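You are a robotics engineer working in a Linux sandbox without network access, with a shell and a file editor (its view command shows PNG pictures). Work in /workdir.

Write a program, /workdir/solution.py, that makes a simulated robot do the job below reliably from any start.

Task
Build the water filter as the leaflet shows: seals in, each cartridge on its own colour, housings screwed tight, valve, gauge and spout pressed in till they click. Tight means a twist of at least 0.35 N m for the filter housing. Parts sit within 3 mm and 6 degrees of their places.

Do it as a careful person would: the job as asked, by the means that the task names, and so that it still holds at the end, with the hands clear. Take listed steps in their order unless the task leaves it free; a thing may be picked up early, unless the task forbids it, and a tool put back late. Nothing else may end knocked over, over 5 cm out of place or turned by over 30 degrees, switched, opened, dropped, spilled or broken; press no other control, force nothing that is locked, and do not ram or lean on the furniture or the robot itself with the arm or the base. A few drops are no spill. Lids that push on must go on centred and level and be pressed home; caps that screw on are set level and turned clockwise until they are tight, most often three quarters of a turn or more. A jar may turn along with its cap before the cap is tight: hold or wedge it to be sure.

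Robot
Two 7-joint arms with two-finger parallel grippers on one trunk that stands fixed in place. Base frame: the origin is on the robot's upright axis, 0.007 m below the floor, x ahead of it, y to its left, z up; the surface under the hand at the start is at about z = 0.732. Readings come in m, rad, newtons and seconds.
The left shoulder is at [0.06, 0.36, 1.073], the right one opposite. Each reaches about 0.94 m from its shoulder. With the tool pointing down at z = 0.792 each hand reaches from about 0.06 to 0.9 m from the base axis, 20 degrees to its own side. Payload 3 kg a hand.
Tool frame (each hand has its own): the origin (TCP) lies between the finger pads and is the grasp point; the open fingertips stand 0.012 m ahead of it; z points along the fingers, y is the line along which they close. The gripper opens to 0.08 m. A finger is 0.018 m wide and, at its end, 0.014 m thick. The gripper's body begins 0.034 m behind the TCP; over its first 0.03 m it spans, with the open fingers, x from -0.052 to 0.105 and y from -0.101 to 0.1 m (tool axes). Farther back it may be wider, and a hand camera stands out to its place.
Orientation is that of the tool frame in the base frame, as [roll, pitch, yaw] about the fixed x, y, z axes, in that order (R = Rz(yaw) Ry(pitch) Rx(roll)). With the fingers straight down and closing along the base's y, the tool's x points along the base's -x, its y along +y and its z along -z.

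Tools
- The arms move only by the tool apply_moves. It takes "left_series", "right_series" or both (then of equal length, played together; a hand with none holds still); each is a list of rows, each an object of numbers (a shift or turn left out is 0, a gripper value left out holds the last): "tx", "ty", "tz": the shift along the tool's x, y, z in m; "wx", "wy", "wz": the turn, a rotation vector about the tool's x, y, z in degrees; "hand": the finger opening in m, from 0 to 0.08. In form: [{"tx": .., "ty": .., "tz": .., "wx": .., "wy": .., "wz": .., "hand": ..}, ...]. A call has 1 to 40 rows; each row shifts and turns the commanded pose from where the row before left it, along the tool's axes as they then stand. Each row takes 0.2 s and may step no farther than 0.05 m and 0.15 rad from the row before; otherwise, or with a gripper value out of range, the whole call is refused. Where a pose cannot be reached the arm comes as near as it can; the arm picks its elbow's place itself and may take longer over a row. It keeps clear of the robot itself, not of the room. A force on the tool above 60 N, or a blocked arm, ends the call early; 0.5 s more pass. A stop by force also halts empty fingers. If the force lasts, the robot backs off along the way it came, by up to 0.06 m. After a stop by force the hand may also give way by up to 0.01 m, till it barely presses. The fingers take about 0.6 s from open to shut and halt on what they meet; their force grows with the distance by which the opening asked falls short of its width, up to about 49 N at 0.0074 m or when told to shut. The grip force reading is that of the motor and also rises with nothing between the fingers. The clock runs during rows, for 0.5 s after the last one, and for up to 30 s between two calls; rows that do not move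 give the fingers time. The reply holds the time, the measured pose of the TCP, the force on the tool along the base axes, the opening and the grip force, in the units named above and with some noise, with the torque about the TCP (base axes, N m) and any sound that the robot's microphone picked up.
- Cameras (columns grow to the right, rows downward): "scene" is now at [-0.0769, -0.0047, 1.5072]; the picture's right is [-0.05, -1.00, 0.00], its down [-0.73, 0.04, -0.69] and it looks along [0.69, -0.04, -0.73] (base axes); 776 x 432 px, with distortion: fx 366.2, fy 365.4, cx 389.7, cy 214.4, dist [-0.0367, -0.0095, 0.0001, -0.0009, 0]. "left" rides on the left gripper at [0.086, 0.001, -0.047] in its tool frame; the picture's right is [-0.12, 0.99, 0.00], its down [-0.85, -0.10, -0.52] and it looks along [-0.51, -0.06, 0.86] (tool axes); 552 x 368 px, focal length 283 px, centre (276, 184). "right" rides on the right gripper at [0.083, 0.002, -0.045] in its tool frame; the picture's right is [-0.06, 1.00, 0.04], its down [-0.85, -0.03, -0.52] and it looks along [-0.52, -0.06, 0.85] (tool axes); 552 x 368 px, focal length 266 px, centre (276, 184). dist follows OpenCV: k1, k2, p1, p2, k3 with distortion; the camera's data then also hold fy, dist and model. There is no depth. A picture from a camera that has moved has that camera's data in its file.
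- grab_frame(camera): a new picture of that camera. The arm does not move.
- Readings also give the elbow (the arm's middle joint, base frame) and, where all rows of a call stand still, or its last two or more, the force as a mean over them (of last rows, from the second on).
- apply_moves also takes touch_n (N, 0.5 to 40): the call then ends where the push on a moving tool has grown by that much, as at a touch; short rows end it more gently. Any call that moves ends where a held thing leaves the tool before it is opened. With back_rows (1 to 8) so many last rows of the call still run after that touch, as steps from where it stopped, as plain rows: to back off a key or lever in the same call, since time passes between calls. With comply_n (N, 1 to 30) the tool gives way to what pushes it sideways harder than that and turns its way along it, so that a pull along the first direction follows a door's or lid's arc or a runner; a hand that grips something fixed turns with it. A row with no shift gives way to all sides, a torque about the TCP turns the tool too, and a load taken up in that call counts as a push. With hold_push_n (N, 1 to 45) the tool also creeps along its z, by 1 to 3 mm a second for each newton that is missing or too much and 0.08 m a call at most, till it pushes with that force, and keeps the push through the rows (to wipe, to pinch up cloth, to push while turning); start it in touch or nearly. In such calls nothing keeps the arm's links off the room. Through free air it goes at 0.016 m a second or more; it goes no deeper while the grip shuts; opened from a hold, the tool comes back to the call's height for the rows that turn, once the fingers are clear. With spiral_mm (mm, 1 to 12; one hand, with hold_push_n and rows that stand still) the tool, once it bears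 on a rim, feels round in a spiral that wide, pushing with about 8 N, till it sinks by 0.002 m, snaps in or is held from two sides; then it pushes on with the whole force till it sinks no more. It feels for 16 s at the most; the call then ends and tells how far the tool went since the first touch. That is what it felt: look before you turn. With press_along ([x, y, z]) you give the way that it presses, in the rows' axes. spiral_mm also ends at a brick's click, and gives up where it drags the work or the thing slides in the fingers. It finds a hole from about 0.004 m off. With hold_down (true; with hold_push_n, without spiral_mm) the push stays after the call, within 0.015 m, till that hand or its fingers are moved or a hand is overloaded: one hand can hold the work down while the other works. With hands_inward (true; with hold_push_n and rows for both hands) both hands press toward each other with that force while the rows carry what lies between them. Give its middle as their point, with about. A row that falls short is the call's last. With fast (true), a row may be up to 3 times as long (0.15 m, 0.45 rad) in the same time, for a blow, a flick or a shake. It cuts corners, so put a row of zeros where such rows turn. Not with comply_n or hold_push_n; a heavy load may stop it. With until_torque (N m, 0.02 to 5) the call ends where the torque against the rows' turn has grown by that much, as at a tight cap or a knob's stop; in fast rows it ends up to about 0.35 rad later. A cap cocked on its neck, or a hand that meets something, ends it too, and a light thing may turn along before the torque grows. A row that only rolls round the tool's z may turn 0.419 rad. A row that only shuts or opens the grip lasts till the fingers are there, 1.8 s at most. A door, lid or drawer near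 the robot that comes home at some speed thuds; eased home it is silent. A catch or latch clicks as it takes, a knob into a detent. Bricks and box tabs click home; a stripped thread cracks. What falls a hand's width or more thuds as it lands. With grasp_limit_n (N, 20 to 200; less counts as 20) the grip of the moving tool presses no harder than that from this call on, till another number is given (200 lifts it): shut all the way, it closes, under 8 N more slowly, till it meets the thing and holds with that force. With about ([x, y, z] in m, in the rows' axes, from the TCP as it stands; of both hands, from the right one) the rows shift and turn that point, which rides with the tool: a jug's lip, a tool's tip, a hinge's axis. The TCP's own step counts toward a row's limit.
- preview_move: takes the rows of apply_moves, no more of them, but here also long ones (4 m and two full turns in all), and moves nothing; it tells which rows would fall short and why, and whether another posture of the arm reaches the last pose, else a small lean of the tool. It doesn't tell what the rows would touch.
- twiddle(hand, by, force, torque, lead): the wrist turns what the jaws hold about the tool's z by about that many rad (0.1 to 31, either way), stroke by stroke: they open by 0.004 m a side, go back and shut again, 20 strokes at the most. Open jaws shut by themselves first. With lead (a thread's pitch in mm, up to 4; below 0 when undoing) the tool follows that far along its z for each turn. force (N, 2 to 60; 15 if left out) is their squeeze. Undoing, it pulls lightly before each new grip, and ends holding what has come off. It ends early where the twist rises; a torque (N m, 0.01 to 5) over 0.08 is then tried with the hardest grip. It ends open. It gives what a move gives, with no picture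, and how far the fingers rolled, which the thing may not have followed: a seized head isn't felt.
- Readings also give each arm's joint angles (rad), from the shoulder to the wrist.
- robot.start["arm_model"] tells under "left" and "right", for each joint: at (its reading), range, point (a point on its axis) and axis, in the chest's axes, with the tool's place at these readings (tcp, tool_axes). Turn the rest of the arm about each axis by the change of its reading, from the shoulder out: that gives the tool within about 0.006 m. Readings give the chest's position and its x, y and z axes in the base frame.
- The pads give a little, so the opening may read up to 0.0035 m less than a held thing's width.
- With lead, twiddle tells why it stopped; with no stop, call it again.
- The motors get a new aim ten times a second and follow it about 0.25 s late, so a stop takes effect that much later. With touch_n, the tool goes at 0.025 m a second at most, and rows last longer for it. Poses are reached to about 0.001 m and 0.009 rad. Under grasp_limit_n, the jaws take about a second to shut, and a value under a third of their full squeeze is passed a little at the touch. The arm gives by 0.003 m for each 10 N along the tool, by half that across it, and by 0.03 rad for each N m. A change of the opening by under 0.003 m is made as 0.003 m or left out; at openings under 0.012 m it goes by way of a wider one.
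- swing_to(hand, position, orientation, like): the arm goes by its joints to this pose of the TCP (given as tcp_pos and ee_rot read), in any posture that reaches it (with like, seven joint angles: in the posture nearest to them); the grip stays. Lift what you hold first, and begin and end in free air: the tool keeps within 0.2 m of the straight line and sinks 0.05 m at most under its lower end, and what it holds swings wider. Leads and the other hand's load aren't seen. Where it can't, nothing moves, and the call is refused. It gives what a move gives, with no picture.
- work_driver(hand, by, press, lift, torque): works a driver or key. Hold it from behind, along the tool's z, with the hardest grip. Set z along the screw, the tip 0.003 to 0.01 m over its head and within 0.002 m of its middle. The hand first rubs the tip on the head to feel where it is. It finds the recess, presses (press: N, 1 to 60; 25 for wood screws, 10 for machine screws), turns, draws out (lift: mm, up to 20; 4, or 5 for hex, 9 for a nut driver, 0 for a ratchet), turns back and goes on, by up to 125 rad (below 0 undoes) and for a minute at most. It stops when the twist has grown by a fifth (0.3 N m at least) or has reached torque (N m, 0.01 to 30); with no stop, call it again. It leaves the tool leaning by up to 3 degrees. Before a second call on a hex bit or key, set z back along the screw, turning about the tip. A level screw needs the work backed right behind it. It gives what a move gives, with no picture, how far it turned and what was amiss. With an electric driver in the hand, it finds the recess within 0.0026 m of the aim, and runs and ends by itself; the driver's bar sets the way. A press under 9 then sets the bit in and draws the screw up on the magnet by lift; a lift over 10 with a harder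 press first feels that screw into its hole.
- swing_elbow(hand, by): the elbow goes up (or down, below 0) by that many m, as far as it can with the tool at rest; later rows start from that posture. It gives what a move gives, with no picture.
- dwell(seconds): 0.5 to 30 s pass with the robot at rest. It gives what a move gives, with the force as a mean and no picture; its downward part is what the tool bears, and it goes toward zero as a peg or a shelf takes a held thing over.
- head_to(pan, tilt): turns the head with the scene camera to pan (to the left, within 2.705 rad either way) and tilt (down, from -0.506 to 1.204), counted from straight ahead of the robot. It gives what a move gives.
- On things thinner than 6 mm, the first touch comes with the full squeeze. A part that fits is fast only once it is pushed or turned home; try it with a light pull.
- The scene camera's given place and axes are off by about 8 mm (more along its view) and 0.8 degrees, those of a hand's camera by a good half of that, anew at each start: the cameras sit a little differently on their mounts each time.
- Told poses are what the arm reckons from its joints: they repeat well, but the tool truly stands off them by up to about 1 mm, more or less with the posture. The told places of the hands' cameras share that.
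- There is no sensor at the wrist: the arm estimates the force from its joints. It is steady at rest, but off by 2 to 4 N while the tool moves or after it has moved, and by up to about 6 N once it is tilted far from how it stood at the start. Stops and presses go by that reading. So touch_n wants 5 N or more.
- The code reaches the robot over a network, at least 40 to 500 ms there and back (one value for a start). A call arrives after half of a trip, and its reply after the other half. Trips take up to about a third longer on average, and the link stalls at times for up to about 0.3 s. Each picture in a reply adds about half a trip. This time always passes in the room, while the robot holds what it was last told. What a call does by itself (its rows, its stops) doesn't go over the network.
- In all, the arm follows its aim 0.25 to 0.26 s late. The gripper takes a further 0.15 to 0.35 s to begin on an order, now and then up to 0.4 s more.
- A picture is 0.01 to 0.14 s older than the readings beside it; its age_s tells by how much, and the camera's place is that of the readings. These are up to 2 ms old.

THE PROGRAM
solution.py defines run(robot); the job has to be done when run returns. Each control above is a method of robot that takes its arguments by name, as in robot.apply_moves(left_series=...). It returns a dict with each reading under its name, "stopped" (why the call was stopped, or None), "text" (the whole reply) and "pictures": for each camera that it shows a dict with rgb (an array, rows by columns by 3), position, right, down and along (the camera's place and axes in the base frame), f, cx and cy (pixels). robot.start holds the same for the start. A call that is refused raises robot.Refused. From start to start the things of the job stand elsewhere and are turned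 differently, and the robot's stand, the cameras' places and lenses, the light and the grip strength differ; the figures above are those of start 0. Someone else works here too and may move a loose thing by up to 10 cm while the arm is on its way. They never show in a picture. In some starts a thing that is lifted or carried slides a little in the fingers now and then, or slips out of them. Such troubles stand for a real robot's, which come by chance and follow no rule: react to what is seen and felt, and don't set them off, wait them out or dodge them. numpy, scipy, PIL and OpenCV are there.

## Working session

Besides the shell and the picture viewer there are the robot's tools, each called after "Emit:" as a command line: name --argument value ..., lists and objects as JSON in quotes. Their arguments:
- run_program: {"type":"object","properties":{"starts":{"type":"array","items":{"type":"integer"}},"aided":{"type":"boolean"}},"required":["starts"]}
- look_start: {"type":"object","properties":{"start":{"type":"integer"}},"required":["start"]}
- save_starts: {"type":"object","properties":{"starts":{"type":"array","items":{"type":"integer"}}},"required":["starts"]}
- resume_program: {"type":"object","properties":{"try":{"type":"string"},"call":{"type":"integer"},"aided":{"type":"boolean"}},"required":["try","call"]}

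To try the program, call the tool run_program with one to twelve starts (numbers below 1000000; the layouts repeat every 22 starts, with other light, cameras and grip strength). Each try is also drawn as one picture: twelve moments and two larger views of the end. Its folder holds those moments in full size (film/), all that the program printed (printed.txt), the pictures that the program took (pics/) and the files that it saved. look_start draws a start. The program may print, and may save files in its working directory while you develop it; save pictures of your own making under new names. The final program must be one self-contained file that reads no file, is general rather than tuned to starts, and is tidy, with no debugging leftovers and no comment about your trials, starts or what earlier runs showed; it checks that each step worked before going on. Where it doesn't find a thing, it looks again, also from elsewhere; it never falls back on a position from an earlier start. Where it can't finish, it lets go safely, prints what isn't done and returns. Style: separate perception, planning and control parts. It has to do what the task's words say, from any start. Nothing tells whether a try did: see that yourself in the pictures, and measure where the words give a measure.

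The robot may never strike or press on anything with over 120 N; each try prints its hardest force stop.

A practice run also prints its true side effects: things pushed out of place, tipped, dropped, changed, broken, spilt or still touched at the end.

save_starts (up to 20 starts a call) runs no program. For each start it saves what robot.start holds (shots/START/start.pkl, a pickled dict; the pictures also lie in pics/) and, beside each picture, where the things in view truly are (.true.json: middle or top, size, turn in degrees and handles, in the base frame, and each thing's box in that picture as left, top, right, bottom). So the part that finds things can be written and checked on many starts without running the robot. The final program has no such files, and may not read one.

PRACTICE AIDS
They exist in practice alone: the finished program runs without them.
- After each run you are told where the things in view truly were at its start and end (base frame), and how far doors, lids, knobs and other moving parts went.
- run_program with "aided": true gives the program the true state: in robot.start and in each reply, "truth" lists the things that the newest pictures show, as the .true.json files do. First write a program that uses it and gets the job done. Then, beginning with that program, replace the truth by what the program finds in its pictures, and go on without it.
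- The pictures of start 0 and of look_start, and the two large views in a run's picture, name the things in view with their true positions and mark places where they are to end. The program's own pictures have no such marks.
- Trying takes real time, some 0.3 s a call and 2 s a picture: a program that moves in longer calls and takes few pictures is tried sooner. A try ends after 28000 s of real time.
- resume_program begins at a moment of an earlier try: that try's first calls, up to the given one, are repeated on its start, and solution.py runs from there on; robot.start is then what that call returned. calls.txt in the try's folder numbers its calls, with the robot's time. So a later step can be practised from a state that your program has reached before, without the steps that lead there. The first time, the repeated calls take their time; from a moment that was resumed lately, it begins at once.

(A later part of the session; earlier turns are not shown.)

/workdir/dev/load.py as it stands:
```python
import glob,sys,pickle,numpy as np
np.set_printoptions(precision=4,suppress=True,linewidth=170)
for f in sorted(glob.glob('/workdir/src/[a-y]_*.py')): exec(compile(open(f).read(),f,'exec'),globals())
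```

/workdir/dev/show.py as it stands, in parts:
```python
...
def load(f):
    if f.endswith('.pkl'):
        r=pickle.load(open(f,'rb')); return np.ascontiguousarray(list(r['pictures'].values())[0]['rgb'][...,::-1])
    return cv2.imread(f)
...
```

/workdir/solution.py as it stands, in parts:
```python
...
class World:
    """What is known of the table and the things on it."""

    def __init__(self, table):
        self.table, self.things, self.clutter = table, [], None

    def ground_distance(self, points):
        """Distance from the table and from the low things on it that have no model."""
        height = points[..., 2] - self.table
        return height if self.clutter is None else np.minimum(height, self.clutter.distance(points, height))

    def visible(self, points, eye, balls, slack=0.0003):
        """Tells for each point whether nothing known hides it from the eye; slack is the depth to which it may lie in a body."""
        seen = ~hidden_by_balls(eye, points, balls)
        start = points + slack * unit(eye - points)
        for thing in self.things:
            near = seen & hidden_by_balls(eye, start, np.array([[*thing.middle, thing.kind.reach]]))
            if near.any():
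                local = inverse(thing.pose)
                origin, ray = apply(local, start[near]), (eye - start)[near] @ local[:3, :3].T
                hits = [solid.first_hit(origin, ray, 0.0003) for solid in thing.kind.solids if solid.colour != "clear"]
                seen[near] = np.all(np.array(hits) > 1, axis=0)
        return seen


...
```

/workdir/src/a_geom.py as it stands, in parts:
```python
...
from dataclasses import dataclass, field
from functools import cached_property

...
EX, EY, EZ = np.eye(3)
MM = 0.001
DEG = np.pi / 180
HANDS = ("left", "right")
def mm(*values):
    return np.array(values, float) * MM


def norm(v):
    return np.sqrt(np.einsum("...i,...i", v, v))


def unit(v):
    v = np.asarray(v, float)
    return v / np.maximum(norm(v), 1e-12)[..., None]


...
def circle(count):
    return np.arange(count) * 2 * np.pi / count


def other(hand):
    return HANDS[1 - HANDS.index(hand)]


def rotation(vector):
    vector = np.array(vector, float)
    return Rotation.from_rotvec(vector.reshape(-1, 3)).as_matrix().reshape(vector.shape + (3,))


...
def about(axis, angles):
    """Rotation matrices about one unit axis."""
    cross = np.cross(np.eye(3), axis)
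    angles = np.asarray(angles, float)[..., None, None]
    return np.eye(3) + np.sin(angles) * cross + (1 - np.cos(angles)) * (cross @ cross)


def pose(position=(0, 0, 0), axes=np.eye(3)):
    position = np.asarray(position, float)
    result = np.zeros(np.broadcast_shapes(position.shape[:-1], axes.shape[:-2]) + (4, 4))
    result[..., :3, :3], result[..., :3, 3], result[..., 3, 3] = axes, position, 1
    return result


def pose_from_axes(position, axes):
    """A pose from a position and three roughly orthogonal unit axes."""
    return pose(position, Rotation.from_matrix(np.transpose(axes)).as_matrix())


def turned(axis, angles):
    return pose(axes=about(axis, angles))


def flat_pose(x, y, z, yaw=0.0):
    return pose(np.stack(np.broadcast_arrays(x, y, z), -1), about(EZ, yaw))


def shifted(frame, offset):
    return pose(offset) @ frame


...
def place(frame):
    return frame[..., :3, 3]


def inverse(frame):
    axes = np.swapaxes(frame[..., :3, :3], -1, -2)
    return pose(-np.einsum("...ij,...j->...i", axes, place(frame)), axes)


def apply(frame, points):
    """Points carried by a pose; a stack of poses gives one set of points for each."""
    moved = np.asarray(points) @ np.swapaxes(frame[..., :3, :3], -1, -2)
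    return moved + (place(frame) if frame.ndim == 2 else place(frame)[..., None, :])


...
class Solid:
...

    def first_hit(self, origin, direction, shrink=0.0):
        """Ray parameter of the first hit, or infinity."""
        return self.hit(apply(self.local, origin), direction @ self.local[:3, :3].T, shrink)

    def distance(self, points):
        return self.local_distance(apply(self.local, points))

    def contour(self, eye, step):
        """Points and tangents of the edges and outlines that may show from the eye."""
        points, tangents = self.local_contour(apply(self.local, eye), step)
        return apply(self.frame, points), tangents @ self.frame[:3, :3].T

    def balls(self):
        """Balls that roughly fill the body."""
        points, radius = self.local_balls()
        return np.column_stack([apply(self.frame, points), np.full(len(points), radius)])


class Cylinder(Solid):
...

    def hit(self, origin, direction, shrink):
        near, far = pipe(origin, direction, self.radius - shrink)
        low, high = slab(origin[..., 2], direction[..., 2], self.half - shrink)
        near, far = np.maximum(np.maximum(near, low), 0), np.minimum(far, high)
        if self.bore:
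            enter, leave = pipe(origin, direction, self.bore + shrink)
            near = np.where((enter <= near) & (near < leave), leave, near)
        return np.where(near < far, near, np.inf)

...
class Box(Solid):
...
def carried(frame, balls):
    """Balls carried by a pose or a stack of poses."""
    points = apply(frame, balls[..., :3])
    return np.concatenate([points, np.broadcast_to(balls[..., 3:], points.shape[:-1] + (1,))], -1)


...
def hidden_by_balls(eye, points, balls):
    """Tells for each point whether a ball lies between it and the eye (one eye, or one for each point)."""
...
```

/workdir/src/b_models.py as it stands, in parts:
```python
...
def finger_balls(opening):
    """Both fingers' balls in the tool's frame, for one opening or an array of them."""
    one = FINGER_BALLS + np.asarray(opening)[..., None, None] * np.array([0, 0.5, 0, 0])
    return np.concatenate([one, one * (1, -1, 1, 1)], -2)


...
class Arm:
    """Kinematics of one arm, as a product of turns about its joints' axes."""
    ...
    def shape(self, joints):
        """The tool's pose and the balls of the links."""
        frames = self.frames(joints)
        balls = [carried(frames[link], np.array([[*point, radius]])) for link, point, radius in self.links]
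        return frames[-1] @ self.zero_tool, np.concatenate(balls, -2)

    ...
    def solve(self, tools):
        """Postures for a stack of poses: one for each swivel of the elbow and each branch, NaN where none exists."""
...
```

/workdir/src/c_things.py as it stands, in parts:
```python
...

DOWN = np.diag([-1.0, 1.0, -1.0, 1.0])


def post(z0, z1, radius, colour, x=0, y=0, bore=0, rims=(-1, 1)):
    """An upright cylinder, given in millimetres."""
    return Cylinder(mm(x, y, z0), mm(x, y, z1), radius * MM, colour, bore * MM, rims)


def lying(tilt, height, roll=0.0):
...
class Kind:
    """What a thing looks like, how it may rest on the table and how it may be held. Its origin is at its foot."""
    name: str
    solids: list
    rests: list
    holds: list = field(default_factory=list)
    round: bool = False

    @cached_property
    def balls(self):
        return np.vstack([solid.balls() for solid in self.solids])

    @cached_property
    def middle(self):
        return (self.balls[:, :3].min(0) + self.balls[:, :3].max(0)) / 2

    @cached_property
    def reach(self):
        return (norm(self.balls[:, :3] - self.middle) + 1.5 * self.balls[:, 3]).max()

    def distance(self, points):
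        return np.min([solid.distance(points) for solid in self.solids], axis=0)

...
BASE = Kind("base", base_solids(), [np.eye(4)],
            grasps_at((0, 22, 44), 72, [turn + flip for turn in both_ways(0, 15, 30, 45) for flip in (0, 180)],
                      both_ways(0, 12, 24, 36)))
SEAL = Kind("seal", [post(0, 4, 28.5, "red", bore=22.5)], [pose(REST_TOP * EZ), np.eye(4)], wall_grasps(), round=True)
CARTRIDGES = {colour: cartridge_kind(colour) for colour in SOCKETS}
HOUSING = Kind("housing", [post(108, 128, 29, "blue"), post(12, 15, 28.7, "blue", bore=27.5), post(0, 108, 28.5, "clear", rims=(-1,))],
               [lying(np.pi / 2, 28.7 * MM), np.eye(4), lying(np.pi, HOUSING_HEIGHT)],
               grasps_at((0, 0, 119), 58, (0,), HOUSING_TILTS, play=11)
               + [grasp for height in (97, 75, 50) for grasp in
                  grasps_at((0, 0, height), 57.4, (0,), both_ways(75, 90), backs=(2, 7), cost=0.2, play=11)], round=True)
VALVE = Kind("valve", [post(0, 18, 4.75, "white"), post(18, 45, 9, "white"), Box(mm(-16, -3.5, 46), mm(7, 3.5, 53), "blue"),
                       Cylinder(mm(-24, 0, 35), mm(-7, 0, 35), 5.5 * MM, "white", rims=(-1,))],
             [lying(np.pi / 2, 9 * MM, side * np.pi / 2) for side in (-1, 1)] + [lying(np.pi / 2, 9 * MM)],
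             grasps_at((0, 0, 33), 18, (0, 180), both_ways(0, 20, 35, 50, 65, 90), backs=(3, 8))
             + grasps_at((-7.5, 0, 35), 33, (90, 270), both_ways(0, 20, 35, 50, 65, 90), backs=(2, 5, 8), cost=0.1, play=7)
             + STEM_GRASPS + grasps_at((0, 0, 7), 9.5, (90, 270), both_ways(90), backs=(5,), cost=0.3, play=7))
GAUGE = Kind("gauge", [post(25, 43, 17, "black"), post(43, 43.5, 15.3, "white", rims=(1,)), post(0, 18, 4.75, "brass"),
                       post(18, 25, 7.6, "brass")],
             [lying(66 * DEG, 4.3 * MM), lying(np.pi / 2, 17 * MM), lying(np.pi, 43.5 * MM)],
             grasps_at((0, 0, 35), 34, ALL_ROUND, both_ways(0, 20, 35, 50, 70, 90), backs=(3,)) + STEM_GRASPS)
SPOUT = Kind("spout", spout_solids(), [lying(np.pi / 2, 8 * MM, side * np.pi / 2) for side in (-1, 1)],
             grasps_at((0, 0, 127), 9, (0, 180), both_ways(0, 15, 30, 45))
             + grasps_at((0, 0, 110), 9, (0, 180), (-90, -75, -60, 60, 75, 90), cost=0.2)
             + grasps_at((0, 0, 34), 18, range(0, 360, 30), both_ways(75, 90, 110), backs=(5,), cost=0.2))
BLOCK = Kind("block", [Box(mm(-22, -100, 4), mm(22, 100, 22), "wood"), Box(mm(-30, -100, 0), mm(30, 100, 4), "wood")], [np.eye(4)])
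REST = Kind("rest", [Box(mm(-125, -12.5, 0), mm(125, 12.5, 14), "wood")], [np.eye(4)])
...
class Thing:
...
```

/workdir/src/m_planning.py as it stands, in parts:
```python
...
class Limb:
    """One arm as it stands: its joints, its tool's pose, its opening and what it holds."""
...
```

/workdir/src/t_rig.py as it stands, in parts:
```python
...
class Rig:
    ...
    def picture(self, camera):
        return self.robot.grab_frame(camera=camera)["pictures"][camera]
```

View /workdir/dev/a.png

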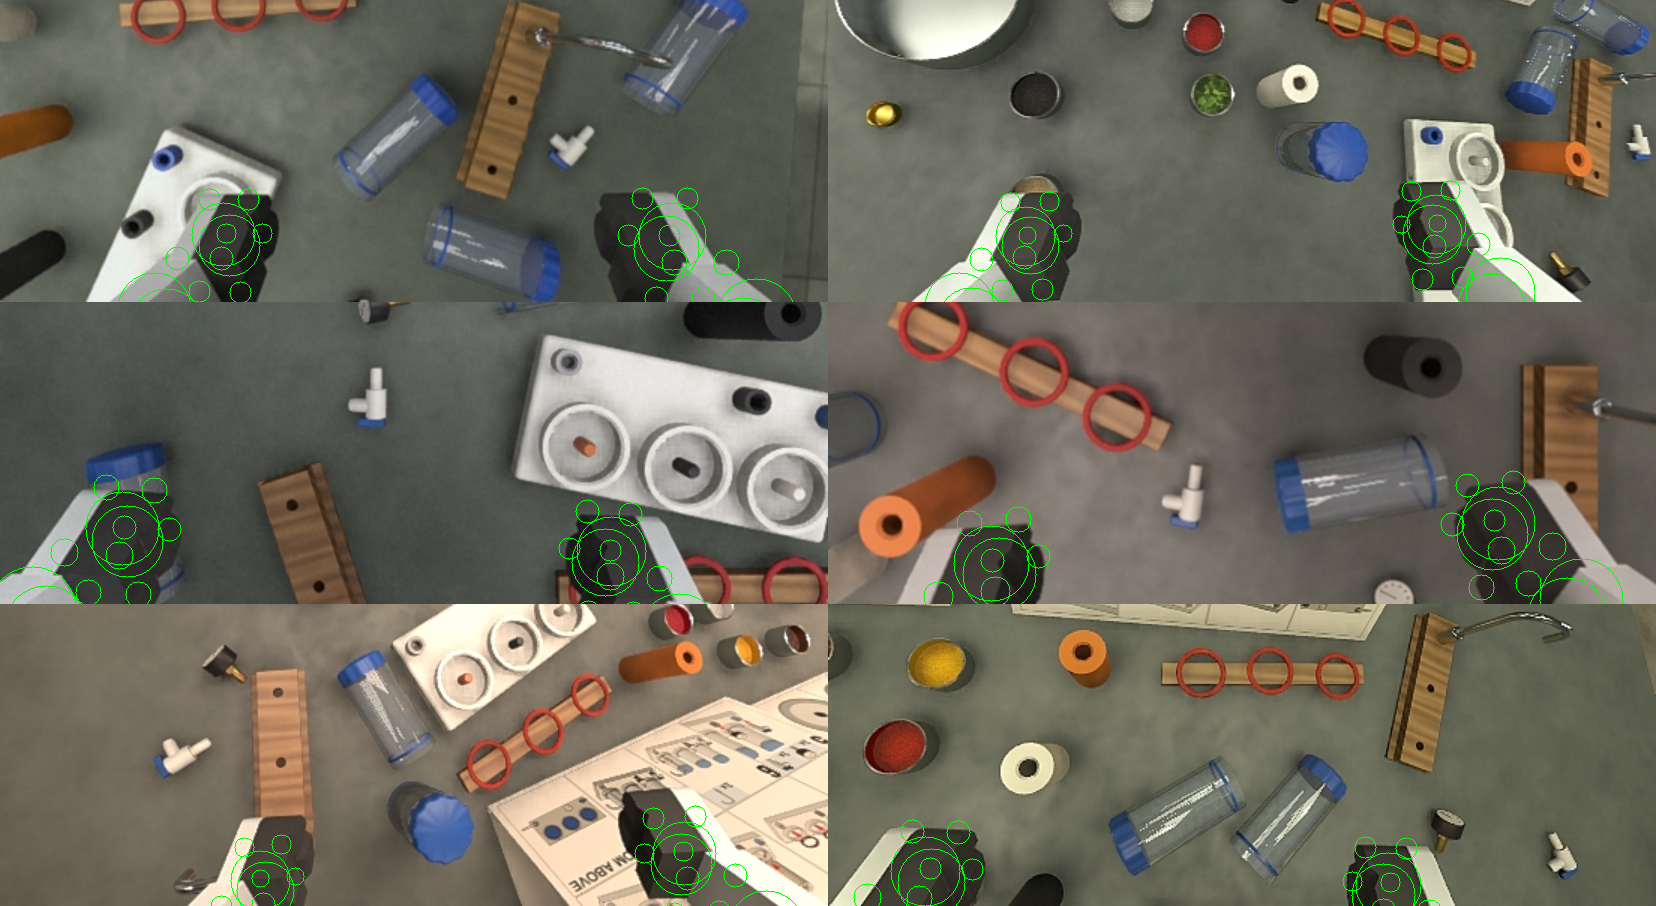

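```bash
cd /workdir && cat > src/f_world.py <<'E'


class World:
    """What is known of the table and the things on it."""

    def __init__(self, table):
        self.table, self.things, self.clutter = table, [], None

    def all_of(self, *kinds):
        return [thing for thing in self.things if thing.kind in kinds]

    def ground_distance(self, points):
        """Distance from the table and from the low things on it that have no model."""
        height = points[..., 2] - self.table
        return height if self.clutter is None else np.minimum(height, self.clutter.distance(points, height))

    def visible(self, points, eyes, balls, slack):
        """Tells for each point whether nothing known hides it from its eye; slack is the depth to which it may lie in a body."""
        depth, _ = cast(self.things, eyes, points - eyes)
        return (depth > 1 - slack / norm(points - eyes)) & ~hidden_by_balls(eyes, points, balls)


def cast(things, eyes, rays):
    """For each ray the parameter at which it meets the first opaque solid, and the number of that solid's colour."""
    eyes, along = np.broadcast_to(eyes, rays.shape), unit(rays)
    depth, colour = np.full(len(rays), np.inf), np.zeros(len(rays), int)
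    for thing in things:
        offset = thing.middle - eyes
        near = np.nonzero((offset * offset).sum(1) - (offset * along).sum(1) ** 2 < thing.kind.reach ** 2)[0]
        local = inverse(thing.pose)
        origin, ray = apply(local, eyes[near]), rays[near] @ local[:3, :3].T
        for solid in thing.kind.solids if len(near) else ():
            if solid.colour != "clear":
                hit = solid.first_hit(origin, ray)
                first = hit < depth[near]
                depth[near[first]], colour[near[first]] = hit[first], COLOURS.index(solid.colour)
    return depth, colour
E
cat > src/g_views.py <<'E'


# ======================================================================================
# Perception
# ======================================================================================

OPPONENT = np.array([[0.2, 0.2, 0.2], [0.9, -0.9, 0], [-0.45, -0.45, 0.9]], np.float32)


def ramp(values, low, high):
    return np.clip((values - low) / (high - low), 0, 1)


def sample(image, pixels):
    """An image's values at pixel positions; zero outside it."""
    pixels = pixels.astype(np.float32)
    return cv2.remap(image, pixels[..., 0], pixels[..., 1], cv2.INTER_LINEAR)


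def camera_pose(picture):
    return pose_from_axes(picture["position"], [picture["right"], picture["down"], picture["along"]])


@dataclass(eq=False)
class Camera:
    """A hand's camera: its told pose on the tool, its true pose in the told one, and the table's colour as it sees it."""
    mount: np.ndarray
    pose: np.ndarray = field(default_factory=lambda: np.eye(4))
    grey: np.ndarray = None


class View:
    """A picture with its camera's geometry and the parts of it that the robot covers."""

    def __init__(self, picture, camera, balls):
        self.rgb, self.camera, self.balls, self.told = picture["rgb"], camera, balls, camera_pose(picture)
        self.focal, self.centre = picture["f"], np.array([picture["cx"], picture["cy"]]) - 0.5

    @property
    def pose(self):
        return self.told @ self.camera.pose

    def project(self, points):
        """Pixel positions and depths."""
        local = apply(inverse(self.pose), points)
        depth = np.maximum(local[..., 2], 1e-4)
        return self.focal * local[..., :2] / depth[..., None] + self.centre, depth

    @cached_property
    def cover(self):
        """The depth at which the robot blocks each pixel."""
        cover = np.full(self.rgb.shape[:2], 9.0, np.float32)
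        pixels, depths = self.project(self.balls[:, :3])
        for index in np.argsort(-depths):
            if depths[index] > max(1.3 * self.balls[index, 3], 0.03):
                slant = np.hypot(1, norm(pixels[index] - self.centre) / self.focal)
                radius = self.focal * (self.balls[index, 3] + 3 * MM) / depths[index] * min(slant, 1.4)
                cv2.circle(cover, tuple(int(value) for value in pixels[index]), int(radius), float(depths[index]), -1)
        cover[:3], cover[-3:], cover[:, :3], cover[:, -3:] = 0, 0, 0, 0
        return cover

    def shows(self, points):
        """Tells for each point whether it lies in the picture, with nothing of the robot before it."""
        pixels, depth = self.project(points)
        column, line = np.moveaxis(np.clip(pixels.round(), 0, np.array(self.cover.shape[::-1]) - 1).astype(int), -1, 0)
        return self.cover[line, column] > depth

    @cached_property
    def balanced(self):
        """The picture scaled so that the table is about 1 in each channel."""
        return cv2.GaussianBlur((self.rgb / self.camera.grey).astype(np.float32), (0, 0), 0.7)

    @cached_property
    def tone(self):
        return self.balanced @ OPPONENT.T

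    @cached_property
    def colours(self):
        """For each colour, how much each pixel looks like it."""
        red, green, blue = np.moveaxis(np.log(self.balanced + 0.08), -1, 0)
        warm, cool, light = red - green, blue - green, np.log(self.balanced.mean(-1) + 0.02)
        chroma = np.hypot(warm, cool)
        reddish = ramp(np.minimum(warm, warm + cool), 0.2, 0.55)
        rough = cv2.morphologyEx(light, cv2.MORPH_GRADIENT, np.ones((3, 3)))
        return {"table": ramp(chroma, 0.16, 0.08) * ramp(np.abs(light), 0.7, 0.45) * ramp(rough, 0.25, 0.15),
                "white": ramp(chroma, 0.3, 0.15) * ramp(light, 0.05, 0.7),
                "black": ramp(chroma, 0.4, 0.2) * ramp(light, -0.1, -0.8),
                "blue": ramp(cool - warm, 0.25, 0.7),
                "clear": ramp(cool - warm, 0.03, 0.13),
                "red": reddish,
                "orange": ramp(warm - cool, 0.6, 1.0) * ramp(warm, 0.28, 0.4) * (1 - reddish),
                "wood": ramp(np.minimum(warm, -cool), 0.05, 0.16) * ramp(warm - cool, 1.1, 0.8),
                "brass": ramp(-cool, 0.1, 0.35) * ramp(warm, 0, 0.1),
                "metal": ramp(chroma, 0.3, 0.15) * ramp(rough, 0.15, 0.5)}

    def flattened(self, image, grid, height):
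        """An image of this view laid onto a level grid."""
        local = inverse(self.pose)[:3] @ np.array([[0, grid.step, grid.low[0]], [grid.step, 0, grid.low[1]], [0, 0, height], [0, 0, 1]])
        lens = np.array([[self.focal, 0, self.centre[0]], [0, self.focal, self.centre[1]], [0, 0, 1]])
        flat = cv2.warpPerspective(image, lens @ local, grid.shape[::-1], flags=cv2.INTER_LINEAR | cv2.WARP_INVERSE_MAP)
        lines, columns = np.ogrid[:grid.shape[0], :grid.shape[1]]
        flat[local[2, 0] * columns + local[2, 1] * lines + local[2, 2] < 0.02] = 0
        return flat

    def depths(self, things, stride=4):
        """The depth at which the robot or one of the things blocks each pixel."""
        lines, columns = np.mgrid[:self.rgb.shape[0]:stride, :self.rgb.shape[1]:stride] + (stride - 1) / 2
        rays = np.stack([columns - self.centre[0], lines - self.centre[1], np.full(lines.shape, self.focal)], -1) / self.focal
        depth, _ = cast(things, place(self.pose), rays.reshape(-1, 3) @ self.pose[:3, :3].T)
        depth = np.minimum(depth, 9).reshape(lines.shape).astype(np.float32)
        return np.minimum(cv2.resize(depth, self.cover.shape[::-1], interpolation=cv2.INTER_NEAREST), self.cover)


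@dataclass
class Outline:
    """Points on a thing's visible edges, with their tangents, the colours on both sides and the edges' own colours."""
    points: np.ndarray
    tangents: np.ndarray
    sides: np.ndarray
    colours: np.ndarray

    def __getitem__(self, chosen):
        return Outline(self.points[chosen], self.tangents[chosen], self.sides[chosen], self.colours[chosen])


def outline(thing, eye, step, others=()):
    pieces = [solid.contour(apply(inverse(thing.pose), eye), step) for solid in thing.kind.solids]
    points, tangents = map(np.vstack, zip(*pieces))
    points, tangents = apply(thing.pose, points), tangents @ thing.pose[:3, :3].T
    colours = np.repeat([COLOURS.index(solid.colour) for solid in thing.kind.solids], [len(piece[0]) for piece in pieces])
    rays = points - eye
    across = 0.35 * MM * unit(np.cross(tangents, rays))
    depth, sides = cast({thing, *others}, eye, np.vstack([rays + across, rays - across]))
    visible = depth.reshape(2, -1).max(0) > 1 - 1.2 * MM / norm(rays)
    return Outline(points, tangents, sides.reshape(2, -1).T, colours)[visible]


@dataclass
class Match:
    """An outline's points with the edges that a view shows near them."""
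    view: View
    thing: Thing
    points: np.ndarray
    edges: np.ndarray
    normals: np.ndarray
    lengths: np.ndarray
    strengths: np.ndarray
    colours: np.ndarray

    def errors(self):
        """By how many pixels each point misses its edge, and how that changes when the point moves."""
        pixels, depth = self.view.project(apply(self.thing.pose, self.points))
        outward = ((pixels - self.view.centre) * self.normals).sum(1)
        slopes = np.column_stack([self.view.focal * self.normals, -outward]) / depth[:, None]
        return ((pixels - self.edges) * self.normals).sum(1), slopes @ self.view.pose[:3, :3].T


def match(thing, view, reach, others):
    """Looks across a thing's outline, as far as the reach, for the edges that suit it best; None if it does not show."""
    eye = place(view.pose)
    scale = view.focal / norm(thing.middle - eye)
    if not view.shows(apply(thing.pose, thing.kind.balls[:, :3])).any():
        return None
    step = max(3.5 / scale, thing.kind.reach / 30)
    line = outline(thing, eye, step, others)
    line = line[view.shows(line.points)]
    if len(line.points) < 6:
        return None
    pixels, _ = view.project(line.points)
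    along = view.project(line.points + step * line.tangents)[0] - pixels
    lengths, along = norm(along), unit(along)
    normals = along[:, ::-1] * (1, -1)
    window = np.clip(reach * scale, 1.5, 30)
    offsets = np.arange(-np.ceil(2 * window) - 2, np.ceil(2 * window) + 3) / 2
    strip = pixels[:, None] + offsets[:, None] * normals[:, None]
    profile = sum(sample(view.tone, strip + side * along[:, None]) for side in (-1, 0, 1)) / 3
    change = profile[:, 2:] - profile[:, :-2]
    size = norm(change)
    expected = (TONES[line.sides[:, 0]] - TONES[line.sides[:, 1]]) @ OPPONENT.T
    suits = np.einsum("nsc,nc->ns", unit(change), unit(expected))
    suits = np.where(norm(expected)[:, None] > 0.1, 0.15 + 0.85 * ramp(suits, 0.0, 0.8), 0.8)
    strength = (np.tanh(size / (profile[:, 1:-1, 0] + 0.25) / 0.09) * suits)[:, 1:-1]
    peaks = (size[:, 1:-1] >= size[:, 2:]) & (size[:, 1:-1] >= size[:, :-2])
    best = (peaks * strength * np.exp(-(offsets[2:-2] / window) ** 2)).argmax(1)
    rows = np.arange(len(best))
    before, at, after = (size[rows, best + shift] for shift in range(3))
    offset = offsets[best + 2] + 0.5 * np.clip(0.5 * (before - after) / np.minimum(before - 2 * at + after, -1e-9), -1, 1)
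    return Match(view, thing, apply(inverse(thing.pose), line.points), pixels + offset[:, None] * normals, normals, lengths,
                 (peaks * strength)[rows, best], line.colours)


class Unknown:
    """A thing or a camera whose pose is in doubt: by so much along and about the given axes."""

    def __init__(self, owner, shifts, turns, frame=None):
        self.owner, self.first, self.change = owner, owner.pose, np.zeros(6)
        self.doubt = np.concatenate([np.broadcast_to(shifts, 3) * MM, np.broadcast_to(turns, 3) * DEG])
        self.frame = frame if frame is not None else np.eye(4) if isinstance(owner, Camera) else pose(owner.middle)

    def slopes(self, found, slopes):
        """How a match's errors change with this pose."""
        if self.owner is found.thing:
            frame, sign = self.frame @ pose(self.change[:3]), 1
        else:
            frame, sign = found.view.told, -(self.owner is found.view.camera)
        levers = apply(found.thing.pose, found.points) - place(frame)
        return sign * np.hstack([slopes @ frame[:3, :3], np.cross(levers, slopes) @ frame[:3, :3]])

    def move(self, step):
        self.change += step
        self.owner.pose = self.frame @ pose(self.change[:3], rotation(self.change[3:])) @ inverse(self.frame) @ self.first


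def on_table(thing, shift=8.0, turn=10.0, height=0.7, tilt=0.5):
    return Unknown(thing, (shift, shift, height), (tilt, tilt, turn))


def fit(unknowns, views, others, reach=6 * MM):
    """Moves things and cameras till the things' outlines lie on the edges in the views."""
    things = [unknown.owner for unknown in unknowns if isinstance(unknown.owner, Thing)]
    stiffness = np.concatenate([unknown.doubt for unknown in unknowns]) ** -2
    for window in np.geomspace(reach, 1.0 * MM, 3 + int(2 * np.log(reach / MM))):
        matches = list(filter(None, (match(thing, view, window, [*things, *others]) for thing in things for view in views)))
        if not matches:
            return
        errors, slopes, weights, widths = [], [], [], []
        for found in matches:
            error, slope = found.errors()
            errors.append(error)
            slopes.append(np.hstack([unknown.slopes(found, slope) for unknown in unknowns]))
            weights.append(found.strengths * found.lengths / (4 + found.lengths.sum() / 120))
            widths.append(np.full(len(error), 0.4 + 0.3 * window * found.view.focal / norm(found.thing.middle - place(found.view.pose))))
        errors, slopes, weights, widths = map(np.concatenate, (errors, slopes, weights, widths))
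        change, step = np.concatenate([unknown.change for unknown in unknowns]), np.zeros(len(stiffness))
        for softness in (3, 2, 1.5, 1, 1, 1):
            weighted = slopes.T * (weights / (1 + ((errors + slopes @ step) / (softness * widths)) ** 2) ** 2)
            step = -np.linalg.solve(weighted @ slopes + np.diag(stiffness), weighted @ errors + stiffness * change)
        for unknown, part in zip(unknowns, step.reshape(-1, 6)):
            unknown.move(part)


def support(thing, views, others):
    """The share of a thing's outline, colour by colour, that lies on edges in the views."""
    shown, met = np.zeros((2, len(COLOURS)))
    for found in filter(None, (match(thing, view, 1.5 * MM, others) for view in views)):
        slack = 0.6 + 0.5 * MM * found.view.focal / norm(thing.middle - place(found.view.pose))
        np.add.at(shown, found.colours, found.lengths)
        np.add.at(met, found.colours, found.lengths * found.strengths * np.exp(-0.5 * (found.errors()[0] / slack) ** 2))
    weights = np.sqrt(shown)
    return (weights * met / (shown + 3)).sum() / (weights.sum() + 1e-9)
E
cat > src/h_search.py <<'E'


class Grid:
    """Square cells over a part of the table."""

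    def __init__(self, low, high, step):
        self.low, self.step = np.array(low[:2]), step
        self.shape = tuple(int(count) + 1 for count in (np.array(high[:2]) - self.low) / step)

    def cells(self, points):
        cells = np.clip(np.round((points[..., :2] - self.low) / self.step), 0, np.array(self.shape) - 1).astype(int)
        return cells[..., 0], cells[..., 1]

    def points(self, height):
        x, y = np.indices(self.shape) * self.step + self.low[:, None, None]
        return np.stack([x, y, np.full(self.shape, height)], -1)


@cache
def probes(kind, rest):
    """Points just inside and just outside each colour of a resting thing as seen from above: (colour, point, weight)."""
    thing = Thing(kind, kind.rests[rest])
    eye = thing.middle + 20 * EZ + mm(30, 20, 0)
    line = outline(thing, eye, kind.reach / 25)
    across = np.cross(line.tangents, -EZ) * 1.1 * kind.grain
    _, met = cast([thing], eye, np.vstack([line.points + across, line.points - across]) - eye)
    groups = []
    for colour in set(line.colours):
        sides = met.reshape(2, -1).T
        if COLOURS[colour] == "clear":
            inward = np.sign(((thing.middle - line.points) * across).sum(1)) * (line.colours == colour) * (sides.sum(1) == 0)
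            deep = np.ones(len(inward))
        else:
            inward = ((line.sides[:, 0] == colour) & (sides[:, 1] != colour)) * 1.0 - ((line.sides[:, 1] == colour) & (sides[:, 0] != colour))
            deep = np.where((sides == colour).any(1), 0.8, 0.3)
        chosen = np.nonzero(inward)[0]
        if len(chosen) > 3:
            weight = np.sqrt(len(chosen))
            chosen = chosen[np.linspace(0, len(chosen) - 1, min(len(chosen), 24)).astype(int)]
            groups.append((COLOURS[colour], weight, line.points[chosen], (inward[:, None] * across)[chosen], deep[chosen]))
    total = sum(group[1] for group in groups)
    return [(colour, point + reach * inward - thing.middle * (1, 1, 0), np.sign(reach) * weight / total / len(points))
            for colour, weight, points, inwards, deeps in groups
            for point, inward, deep in zip(points, inwards, deeps) for reach in (deep, -1)]


class Search:
    """Looks over a part of the table for resting things, by the colours that all views agree on."""

    def __init__(self, views, world, low, high):
        self.views, self.world, self.low, self.high = views, world, low, high
        self.depths = [view.depths(world.things) for view in views]

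    def layer(self, grid, colour, height):
        """How much the views show a colour at each cell of a level grid, and how many views show the cell."""
        total, count, points = 0, 0, grid.points(height).astype(np.float32)
        for view, depths in zip(self.views, self.depths):
            flat = view.flattened(np.dstack([view.colours[colour], depths]), grid, height)
            ahead = points @ view.pose[:3, 2].astype(np.float32) - np.float32(place(view.pose) @ view.pose[:3, 2])
            seen = flat[..., 1] > np.maximum(ahead - 0.006, 0.01)
            total, count = total + flat[..., 0] * seen, count + seen.astype(np.float32)
        return total / (count + 0.25), count

    def candidates(self, kind, count):
        """The likeliest poses of a kind, a few for each way in which it may rest."""
        grid, found = Grid(self.low, self.high, kind.grain), []
        rim, (lines, columns) = int(1.5 * kind.reach / grid.step) + 3, grid.shape
        layer = cache(lambda colour, level: np.pad(self.layer(grid, colour, self.world.table + 2 * grid.step * level)[0], rim))
        for index, rest in enumerate(kind.rests):
            yaws = circle(1 if kind.round and abs(rest[2, 2]) > 0.99 else int(4 * kind.reach / grid.step))
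            colours, points, weights = zip(*probes(kind, index))
            layers = [layer(colour, round(point[2] / grid.step / 2)) for colour, point in zip(colours, points)]
            best, best_yaw = np.full((2, lines, columns), -1, np.float32)
            for yaw in yaws:
                score = np.zeros(grid.shape, np.float32)
                cells = np.round(np.array(points) @ about(EZ, yaw)[:2].T / grid.step).astype(int) + rim
                for values, (line, column), weight in zip(layers, cells, weights):
                    cv2.scaleAdd(values[line:line + lines, column:column + columns], weight, score, score)
                best_yaw[score > best] = yaw
                best = np.maximum(best, score)
            peaks = np.argwhere((best == ndimage.maximum_filter(best, int(0.6 * kind.reach / grid.step) | 1)) & (best > 0.08))
            for cell in sorted(map(tuple, peaks), key=lambda cell: -best[cell])[:count]:
                spot = flat_pose(*(grid.low + grid.step * np.array(cell)), self.world.table, best_yaw[cell])
                found.append((best[cell], spot @ shifted(rest, -apply(rest, kind.middle) * (1, 1, 0))))
        return sorted(found, key=lambda item: -item[0])[:count]
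E
python - <<'E'
import re
p='/workdir/src/a_geom.py'; s=open(p).read()
s=s.replace("from functools import cached_property","from functools import cache, cached_property")
s=s.replace('''    def first_hit(self, origin, direction, shrink=0.0):''','''    def first_hit(self, origin, direction):''').replace("direction @ self.local[:3, :3].T, shrink)","direction @ self.local[:3, :3].T)")
s=s.replace("def hit(self, origin, direction, shrink)","def hit(self, origin, direction)").replace(" - shrink","").replace(" + shrink","")
open(p,'w').write(s)
p='/workdir/src/c_things.py'; s=open(p).read()
s=s.replace('''DOWN = np.diag([-1.0, 1.0, -1.0, 1.0])
''','''DOWN = np.diag([-1.0, 1.0, -1.0, 1.0])

# Red, green and blue as multiples of the table's.
PALETTE = {"table": (1, 1, 1), "white": (2.1, 2.05, 2.1), "black": (0.35, 0.35, 0.35), "blue": (0.55, 0.85, 1.55),
           "red": (1.4, 0.6, 0.6), "orange": (1.7, 1.0, 0.5), "wood": (1.5, 1.15, 0.88), "brass": (1.35, 1.05, 0.55),
           "clear": (1, 1, 1), "metal": (1, 1, 1)}
COLOURS, TONES = list(PALETTE), np.array(list(PALETTE.values()))
''')
s=s.replace('''    def distance(self, points):
        return np.min([solid''','''    @cached_property
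    def grain(self):
        """How finely it has to be searched for."""
        return max(2.5 * MM, self.reach / 28)

    def distance(self, points):
        return np.min([solid''')
open(p,'w').write(s)
E
cat > dev/vis.py <<'E'
from load import *
import time
def survey(n):
    d=pickle.load(open(f'/workdir/data/s{n}.pkl','rb')); arms={h:Arm(d['start'],h) for h in HANDS}
    cams={h:Camera(d['mounts'][h]) for h in HANDS}; views=[]
    for c,p,l in d['views'][1:]:
        L={h:Limb(arms[h],*l[h]) for h in HANDS}
        views.append(View(p,cams[c],np.vstack([carried(L[c].tool,finger_balls(L[c].opening)),L[other(c)].balls()])))
    G=Grid((.42,-.4),(.85,.35),.01).points(.73).reshape(-1,3)
    for c in cams.values():
        px=[v.rgb[tuple(v.project(G[v.shows(G)])[0].astype(int).T[::-1])] for v in views if v.camera is c]; c.grey=np.median(np.vstack(px),0)
    return d,cams,views
def draw(v,things,sc=1,crop=None,others=None):
    im=cv2.resize(np.clip(v.rgb/v.camera.grey*95,0,255).astype(np.uint8)[...,::-1],None,fx=sc,fy=sc,interpolation=cv2.INTER_CUBIC)
    for t in things:
        l=outline(t,place(v.pose),max(.002,5/sc*norm(t.middle-place(v.pose))/v.focal),others or things); l=l[v.shows(l.points)]
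        for p in (v.project(l.points)[0]+.5)*sc-.5:
            x,y=int(round(p[0])),int(round(p[1])); im[y:y+1+(sc>1),x:x+1+(sc>1)]=(0,255,0)
    if crop is not None:
        c=((v.project(crop[0])[0]+.5)*sc).astype(int); r=crop[1]; im=np.pad(im,((r,r),(r,r),(0,0))); c=np.clip(c,0,[552*sc-1,368*sc-1]).astype(int); im=im[c[1]:c[1]+2*r,c[0]:c[0]+2*r]
    return im
def sheet(ims,f,nc=3):
    ims=list(ims)
    while len(ims)%nc: ims.append(ims[0]*0)
    cv2.imwrite(f,np.vstack([np.hstack(ims[i:i+nc]) for i in range(0,len(ims),nc)]))
NAMES={'base':BASE,'red seal':SEAL,'white sed':CARTRIDGES['white'],'black carb':CARTRIDGES['black'],'orange min':CARTRIDGES['orange'],'housing':HOUSING,'valve':VALVE,'gauge':GAUGE,'spout':SPOUT,'block':BLOCK,'rest':REST}
def truths(d,kind): return [t for t in d['truth'] for k,v in NAMES.items() if v is kind and k in t['name']]
E
cat > dev/p1.py <<'E'
from vis import *
for n in map(int,sys.argv[1:]):
    d,cams,views=survey(n); w=World(.727); t0=time.time()
    S=Search(views,w,(.22,-.72),(1.05,.65)); out=[]
    for kind,k in ((BASE,1),(BLOCK,1),(REST,1),(HOUSING,3),(SEAL,3),*[(c,1) for c in CARTRIDGES.values()],(VALVE,1),(GAUGE,1)):
        t1=time.time(); c=S.candidates(kind,k+2); T=np.array([t['centre'] for t in truths(d,kind)]+[[9,9,9]])
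        print(n,kind.name[:8].ljust(8),' '.join('%.2f:%3.0f'%(s,min(999,1e3*norm(T-apply(p,kind.middle)).min())) for s,p in c),'t%.1f'%(time.time()-t1))
E
cd dev && python p1.py 0 7 17
```

```text
0 base     0.20:  3 0.17:437 0.17:435 t0.3
0 block    0.48: 12 0.24:287 0.24:319 t0.1
0 rest     0.54:  5 0.26:291 0.19:339 t0.1
0 housing  0.24:  6 0.23:  8 0.22:  7 0.15: 39 0.13: 61 t0.4
0 seal     0.49:  6 0.40:  5 0.33:  6 0.27: 21 0.20: 21 t0.1
0 white ca 0.31:386 0.30:398 0.30:313 t0.4
0 black ca 0.24:459 0.24:409 0.24:441 t0.3
0 orange c 0.24:  5 0.16: 47 0.15: 48 t0.3
0 valve    0.20:  7 0.19:999 0.19:957 t0.5
0 gauge    0.22:  7 0.18:  8 0.16:572 t0.9
7 base     0.30:  5 0.13:498 0.12:563 t0.3
7 block    0.40:  7 0.23:312 0.22:361 t0.1
7 rest     0.43:  5 0.21:362 0.20:348 t0.1
7 housing  0.24:  6 0.17:  7 0.16:  7 0.13: 90 0.12:101 t0.3
7 seal     0.42: 16 0.40: 16 0.35: 17 0.29:  5 0.27:  4 t0.1
7 white ca 0.35:250 0.28:239 0.25:338 t0.3
7 black ca 0.23:577 0.23:603 0.22:621 t0.3
7 orange c 0.17:  5 0.15: 43 0.14: 45 t0.3
7 valve    0.21:  5 0.20:879 0.17:848 t0.5
7 gauge    0.24:939 0.18:926 0.17:800 t0.8
17 base     0.33:  4 0.15:300 0.14:314 t0.3
17 block    0.32:999 0.23:999 0.19:999 t0.1
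17 rest     0.44:  4 0.33: 71 0.28:104 t0.1
17 housing  0.32:  4 0.25:  5 0.23:  2 0.13: 63 0.10:102 t0.3
17 seal     0.45:  4 0.43:  4 0.42:  4 0.23: 15 0.23: 14 t0.1
17 white ca 0.28:127 0.27:280 0.27:237 t0.3
17 black ca 0.29:359 0.23:436 0.22:646 t0.3
17 orange c 0.27:  2 0.21: 42 0.20: 42 t0.3
17 valve    0.22:  5 0.17: 13 0.17:698 t0.5
17 gauge    0.20:674 0.17:643 0.17:  5 t0.8
```

```bash
cd /workdir/dev && cat > l0.py <<'E'
from vis import *
lean=20*DEG
LEAF=Kind('leaflet',[Box(mm(-210,0,0),mm(210,3,280),'white',pose(mm(0,-96,1))@turned(EX,-lean)),Box(mm(-210,-94,0),mm(210,96,2),'white')],[np.eye(4)])
ims=[]
for n,ks in ((7,(0,3,4,7)),(9,(0,3,4,7)),(19,(4,))):
    d,cams,views=survey(n)
    th=[Thing(LEAF,flat_pose(t['centre'][0],t['centre'][1],t['foot_top_z'][0],t['yaw']*DEG)) for t in d['truth'] if t['name']=='leaflet']
    print([t for t in d['truth'] if t['name']=='leaflet'])
    ims+=[draw(views[k],th) for k in ks]
sheet(ims,'a.png')
names={}
for n in range(22):
    for t in pickle.load(open(f'/workdir/data/s{n}.pkl','rb'))['truth']: names.setdefault((t['name'],tuple(t['size'])),[]).append(n)
for k,v in names.items(): print(k,len(v))
E
python l0.py
```

```text
[{'name': 'leaflet', 'centre': [0.4, -0.718, 0.862], 'size': [0.42, 0.193, 0.265], 'yaw': 95.0, 'tilt': 0, 'foot_top_z': [0.729, 0.994]}, {'name': 'leaflet', 'centre': [0.396, -0.145, 0.862], 'size': [0.42, 0.193, 0.265], 'yaw': 93.0, 'tilt': 0, 'foot_top_z': [0.729, 0.994]}]
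[{'name': 'leaflet', 'centre': [0.389, -0.721, 0.864], 'size': [0.42, 0.193, 0.265], 'yaw': 93.0, 'tilt': 0, 'foot_top_z': [0.732, 0.997]}, {'name': 'leaflet', 'centre': [0.389, -0.16, 0.864], 'size': [0.42, 0.193, 0.265], 'yaw': 90.0, 'tilt': 0, 'foot_top_z': [0.732, 0.997]}]
[{'name': 'leaflet', 'centre': [0.465, -0.153, 0.852], 'size': [0.42, 0.193, 0.265], 'yaw': 99.0, 'tilt': 0, 'foot_top_z': [0.719, 0.984]}, {'name': 'leaflet', 'centre': [0.561, -0.631, 0.852], 'size': [0.42, 0.193, 0.265], 'yaw': 103.0, 'tilt': 0, 'foot_top_z': [0.719, 0.984]}]Traceback (most recent call last):
  File "/workdir/dev/l0.py", line 13, in <module>
    for t in pickle.load(open(f'/workdir/data/s{n}.pkl','rb'))['truth']: names.setdefault((t['name'],tuple(t['size'])),[]).append(n)
                                                                                                           ~^^^^^^^^
KeyError: 'size'
```

View /workdir/dev/a.png

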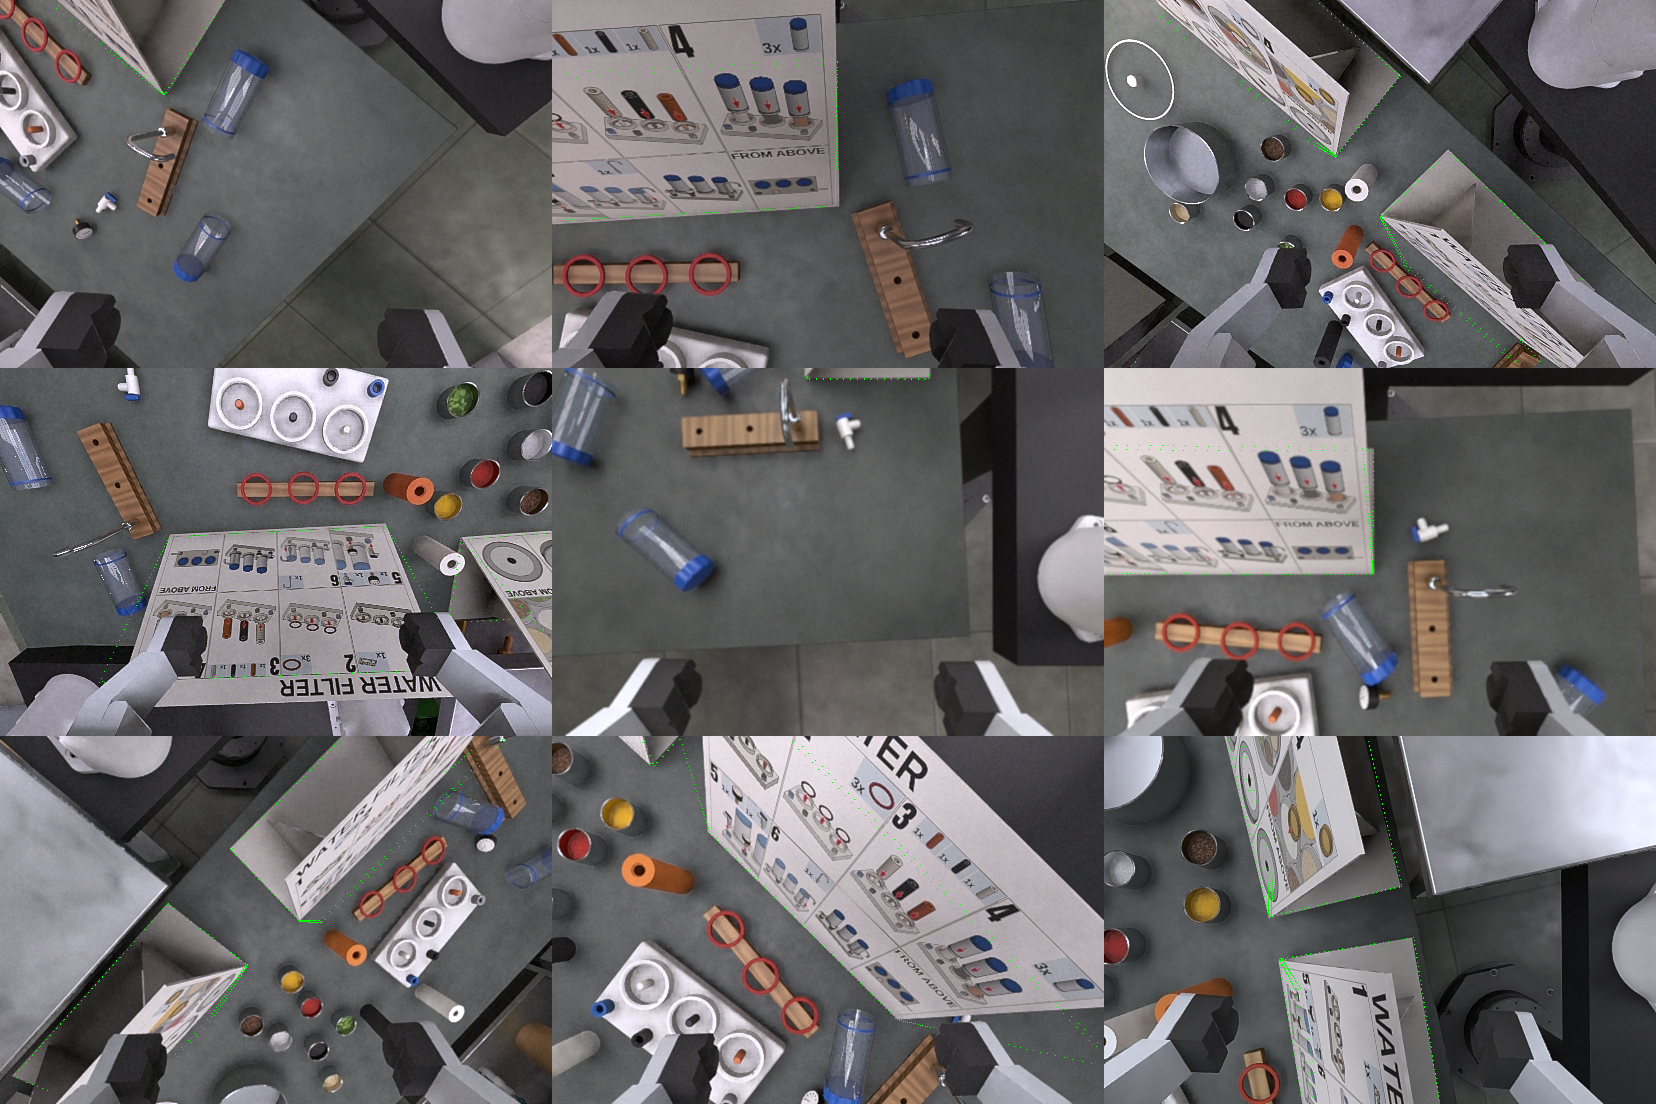

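```bash
cd /workdir/dev && cat > l0.py <<'E'
from vis import *
D=[survey(n) for n in (7,8,9,19,13)]
for lean in np.arange(24,36,1)*DEG:
    LEAF=Kind('leaflet',[Box(mm(-210,0,0),mm(210,2,264/np.cos(lean)),'white',pose(mm(0,-96,1))@turned(EX,-lean)),Box(mm(-210,-94,0),mm(210,96,2),'white')],[np.eye(4)])
    out=[]
    for d,cams,views in D:
        th=[Thing(LEAF,flat_pose(t['centre'][0],t['centre'][1],t['foot_top_z'][0],t['yaw']*DEG)) for t in d['truth'] if t['name']=='leaflet']
        for c in cams.values(): c.pose=np.eye(4)
        fit([on_table(t,2,1) for t in th]+[Unknown(c,5,.5) for c in cams.values()],views,[],10*MM)
        out+=[support(t,views,th) for t in th]
    print(round(lean/DEG),np.round(out,2))
names={}
for n in range(22):
    for t in pickle.load(open(f'/workdir/data/s{n}.pkl','rb'))['truth']: names.setdefault((t['name'],tuple(t.get('size',()))),[]).append(n)
for k,v in names.items(): print(k,len(v))
for n in range(22):
    d=pickle.load(open(f'/workdir/data/s{n}.pkl','rb')); print(n,[(t['centre'][:2],t['yaw']) for t in d['truth'] if t['name']=='leaflet'])
E
python l0.py
```

```text
24 [0.62 0.67 0.69 0.52 0.78 0.6  0.52 0.69 0.6 ]
25 [0.6  0.64 0.75 0.62 0.8  0.56 0.54 0.72 0.58]
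26 [0.61 0.67 0.73 0.61 0.79 0.54 0.57 0.71 0.64]
27 [0.65 0.71 0.71 0.56 0.77 0.53 0.52 0.7  0.65]
28 [0.67 0.78 0.69 0.59 0.77 0.53 0.53 0.69 0.68]
29 [0.68 0.81 0.7  0.75 0.77 0.75 0.74 0.77 0.77]
30 [0.75 0.73 0.68 0.73 0.78 0.72 0.72 0.76 0.75]
31 [0.67 0.69 0.61 0.69 0.77 0.72 0.62 0.74 0.72]
32 [0.57 0.63 0.57 0.64 0.6  0.66 0.54 0.67 0.65]
33 [0.54 0.62 0.56 0.58 0.61 0.61 0.53 0.58 0.61]
34 [0.54 0.62 0.52 0.56 0.6  0.6  0.48 0.52 0.56]
35 [0.53 0.57 0.51 0.55 0.59 0.61 0.48 0.56 0.53]
('filter base', (0.27, 0.128, 0.05)) 22
('red seal', (0.057, 0.057, 0.004)) 66
('white sediment cartridge', (0.04, 0.038, 0.1)) 22
('black carbon cartridge', (0.04, 0.038, 0.1)) 22
('orange mineral cartridge', (0.04, 0.038, 0.1)) 22
('filter housing', (0.058, 0.057, 0.128)) 66
('inlet valve', (0.033, 0.018, 0.053)) 22
('pressure gauge', (0.034, 0.034, 0.044)) 22
('swan neck spout', (0.073, 0.018, 0.156)) 22
('cardamom cup', (0.05, 0.05, 0.034)) 20
('dried ginger cup', (0.05, 0.05, 0.034)) 6
('mustard seed cup', (0.05, 0.05, 0.034)) 9
('chilli cup', (0.05, 0.05, 0.034)) 19
('turmeric cup', (0.05, 0.05, 0.034)) 13
('seal rest', (0.25, 0.026, 0.014)) 22
('leaflet', (0.42, 0.193, 0.265)) 24
('fittings block', (0.06, 0.2, 0.022)) 21
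('salt cup', (0.05, 0.05, 0.034)) 8
('round masala tin', (0.162, 0.162, 0.06)) 2
('cumin cup', (0.05, 0.05, 0.034)) 2
('kitchen towel', ()) 1
0 [([1.021, 0.126], -93.0)]
1 []
2 [([0.929, 0.151], -97.0)]
3 [([0.971, -0.236], -103.0)]
4 [([0.999, -0.175], -103.0)]
5 [([0.978, 0.04], -83.0)]
6 [([0.929, -0.174], -106.0)]
7 [([0.4, -0.718], 95.0), ([0.396, -0.145], 93.0)]
8 [([0.425, -0.701], 89.0), ([0.42, -0.178], 95.0)]
9 [([0.389, -0.721], 93.0), ([0.389, -0.16], 90.0)]
10 []
11 [([0.935, 0.142], -87.0)]
12 [([0.941, -0.069], -91.0)]
13 [([0.541, -0.246], 106.0)]
14 [([0.952, -0.005], -87.0)]
15 [([0.942, 0.029], -87.0)]
16 [([0.353, -0.193], 92.0)]
17 [([0.977, 0.221], -72.0)]
18 [([0.91, 0.165], -90.0)]
19 [([0.465, -0.153], 99.0), ([0.561, -0.631], 103.0)]
20 [([0.344, -0.228], 95.0)]
21 [([0.899, 0.099], -94.0)]
```

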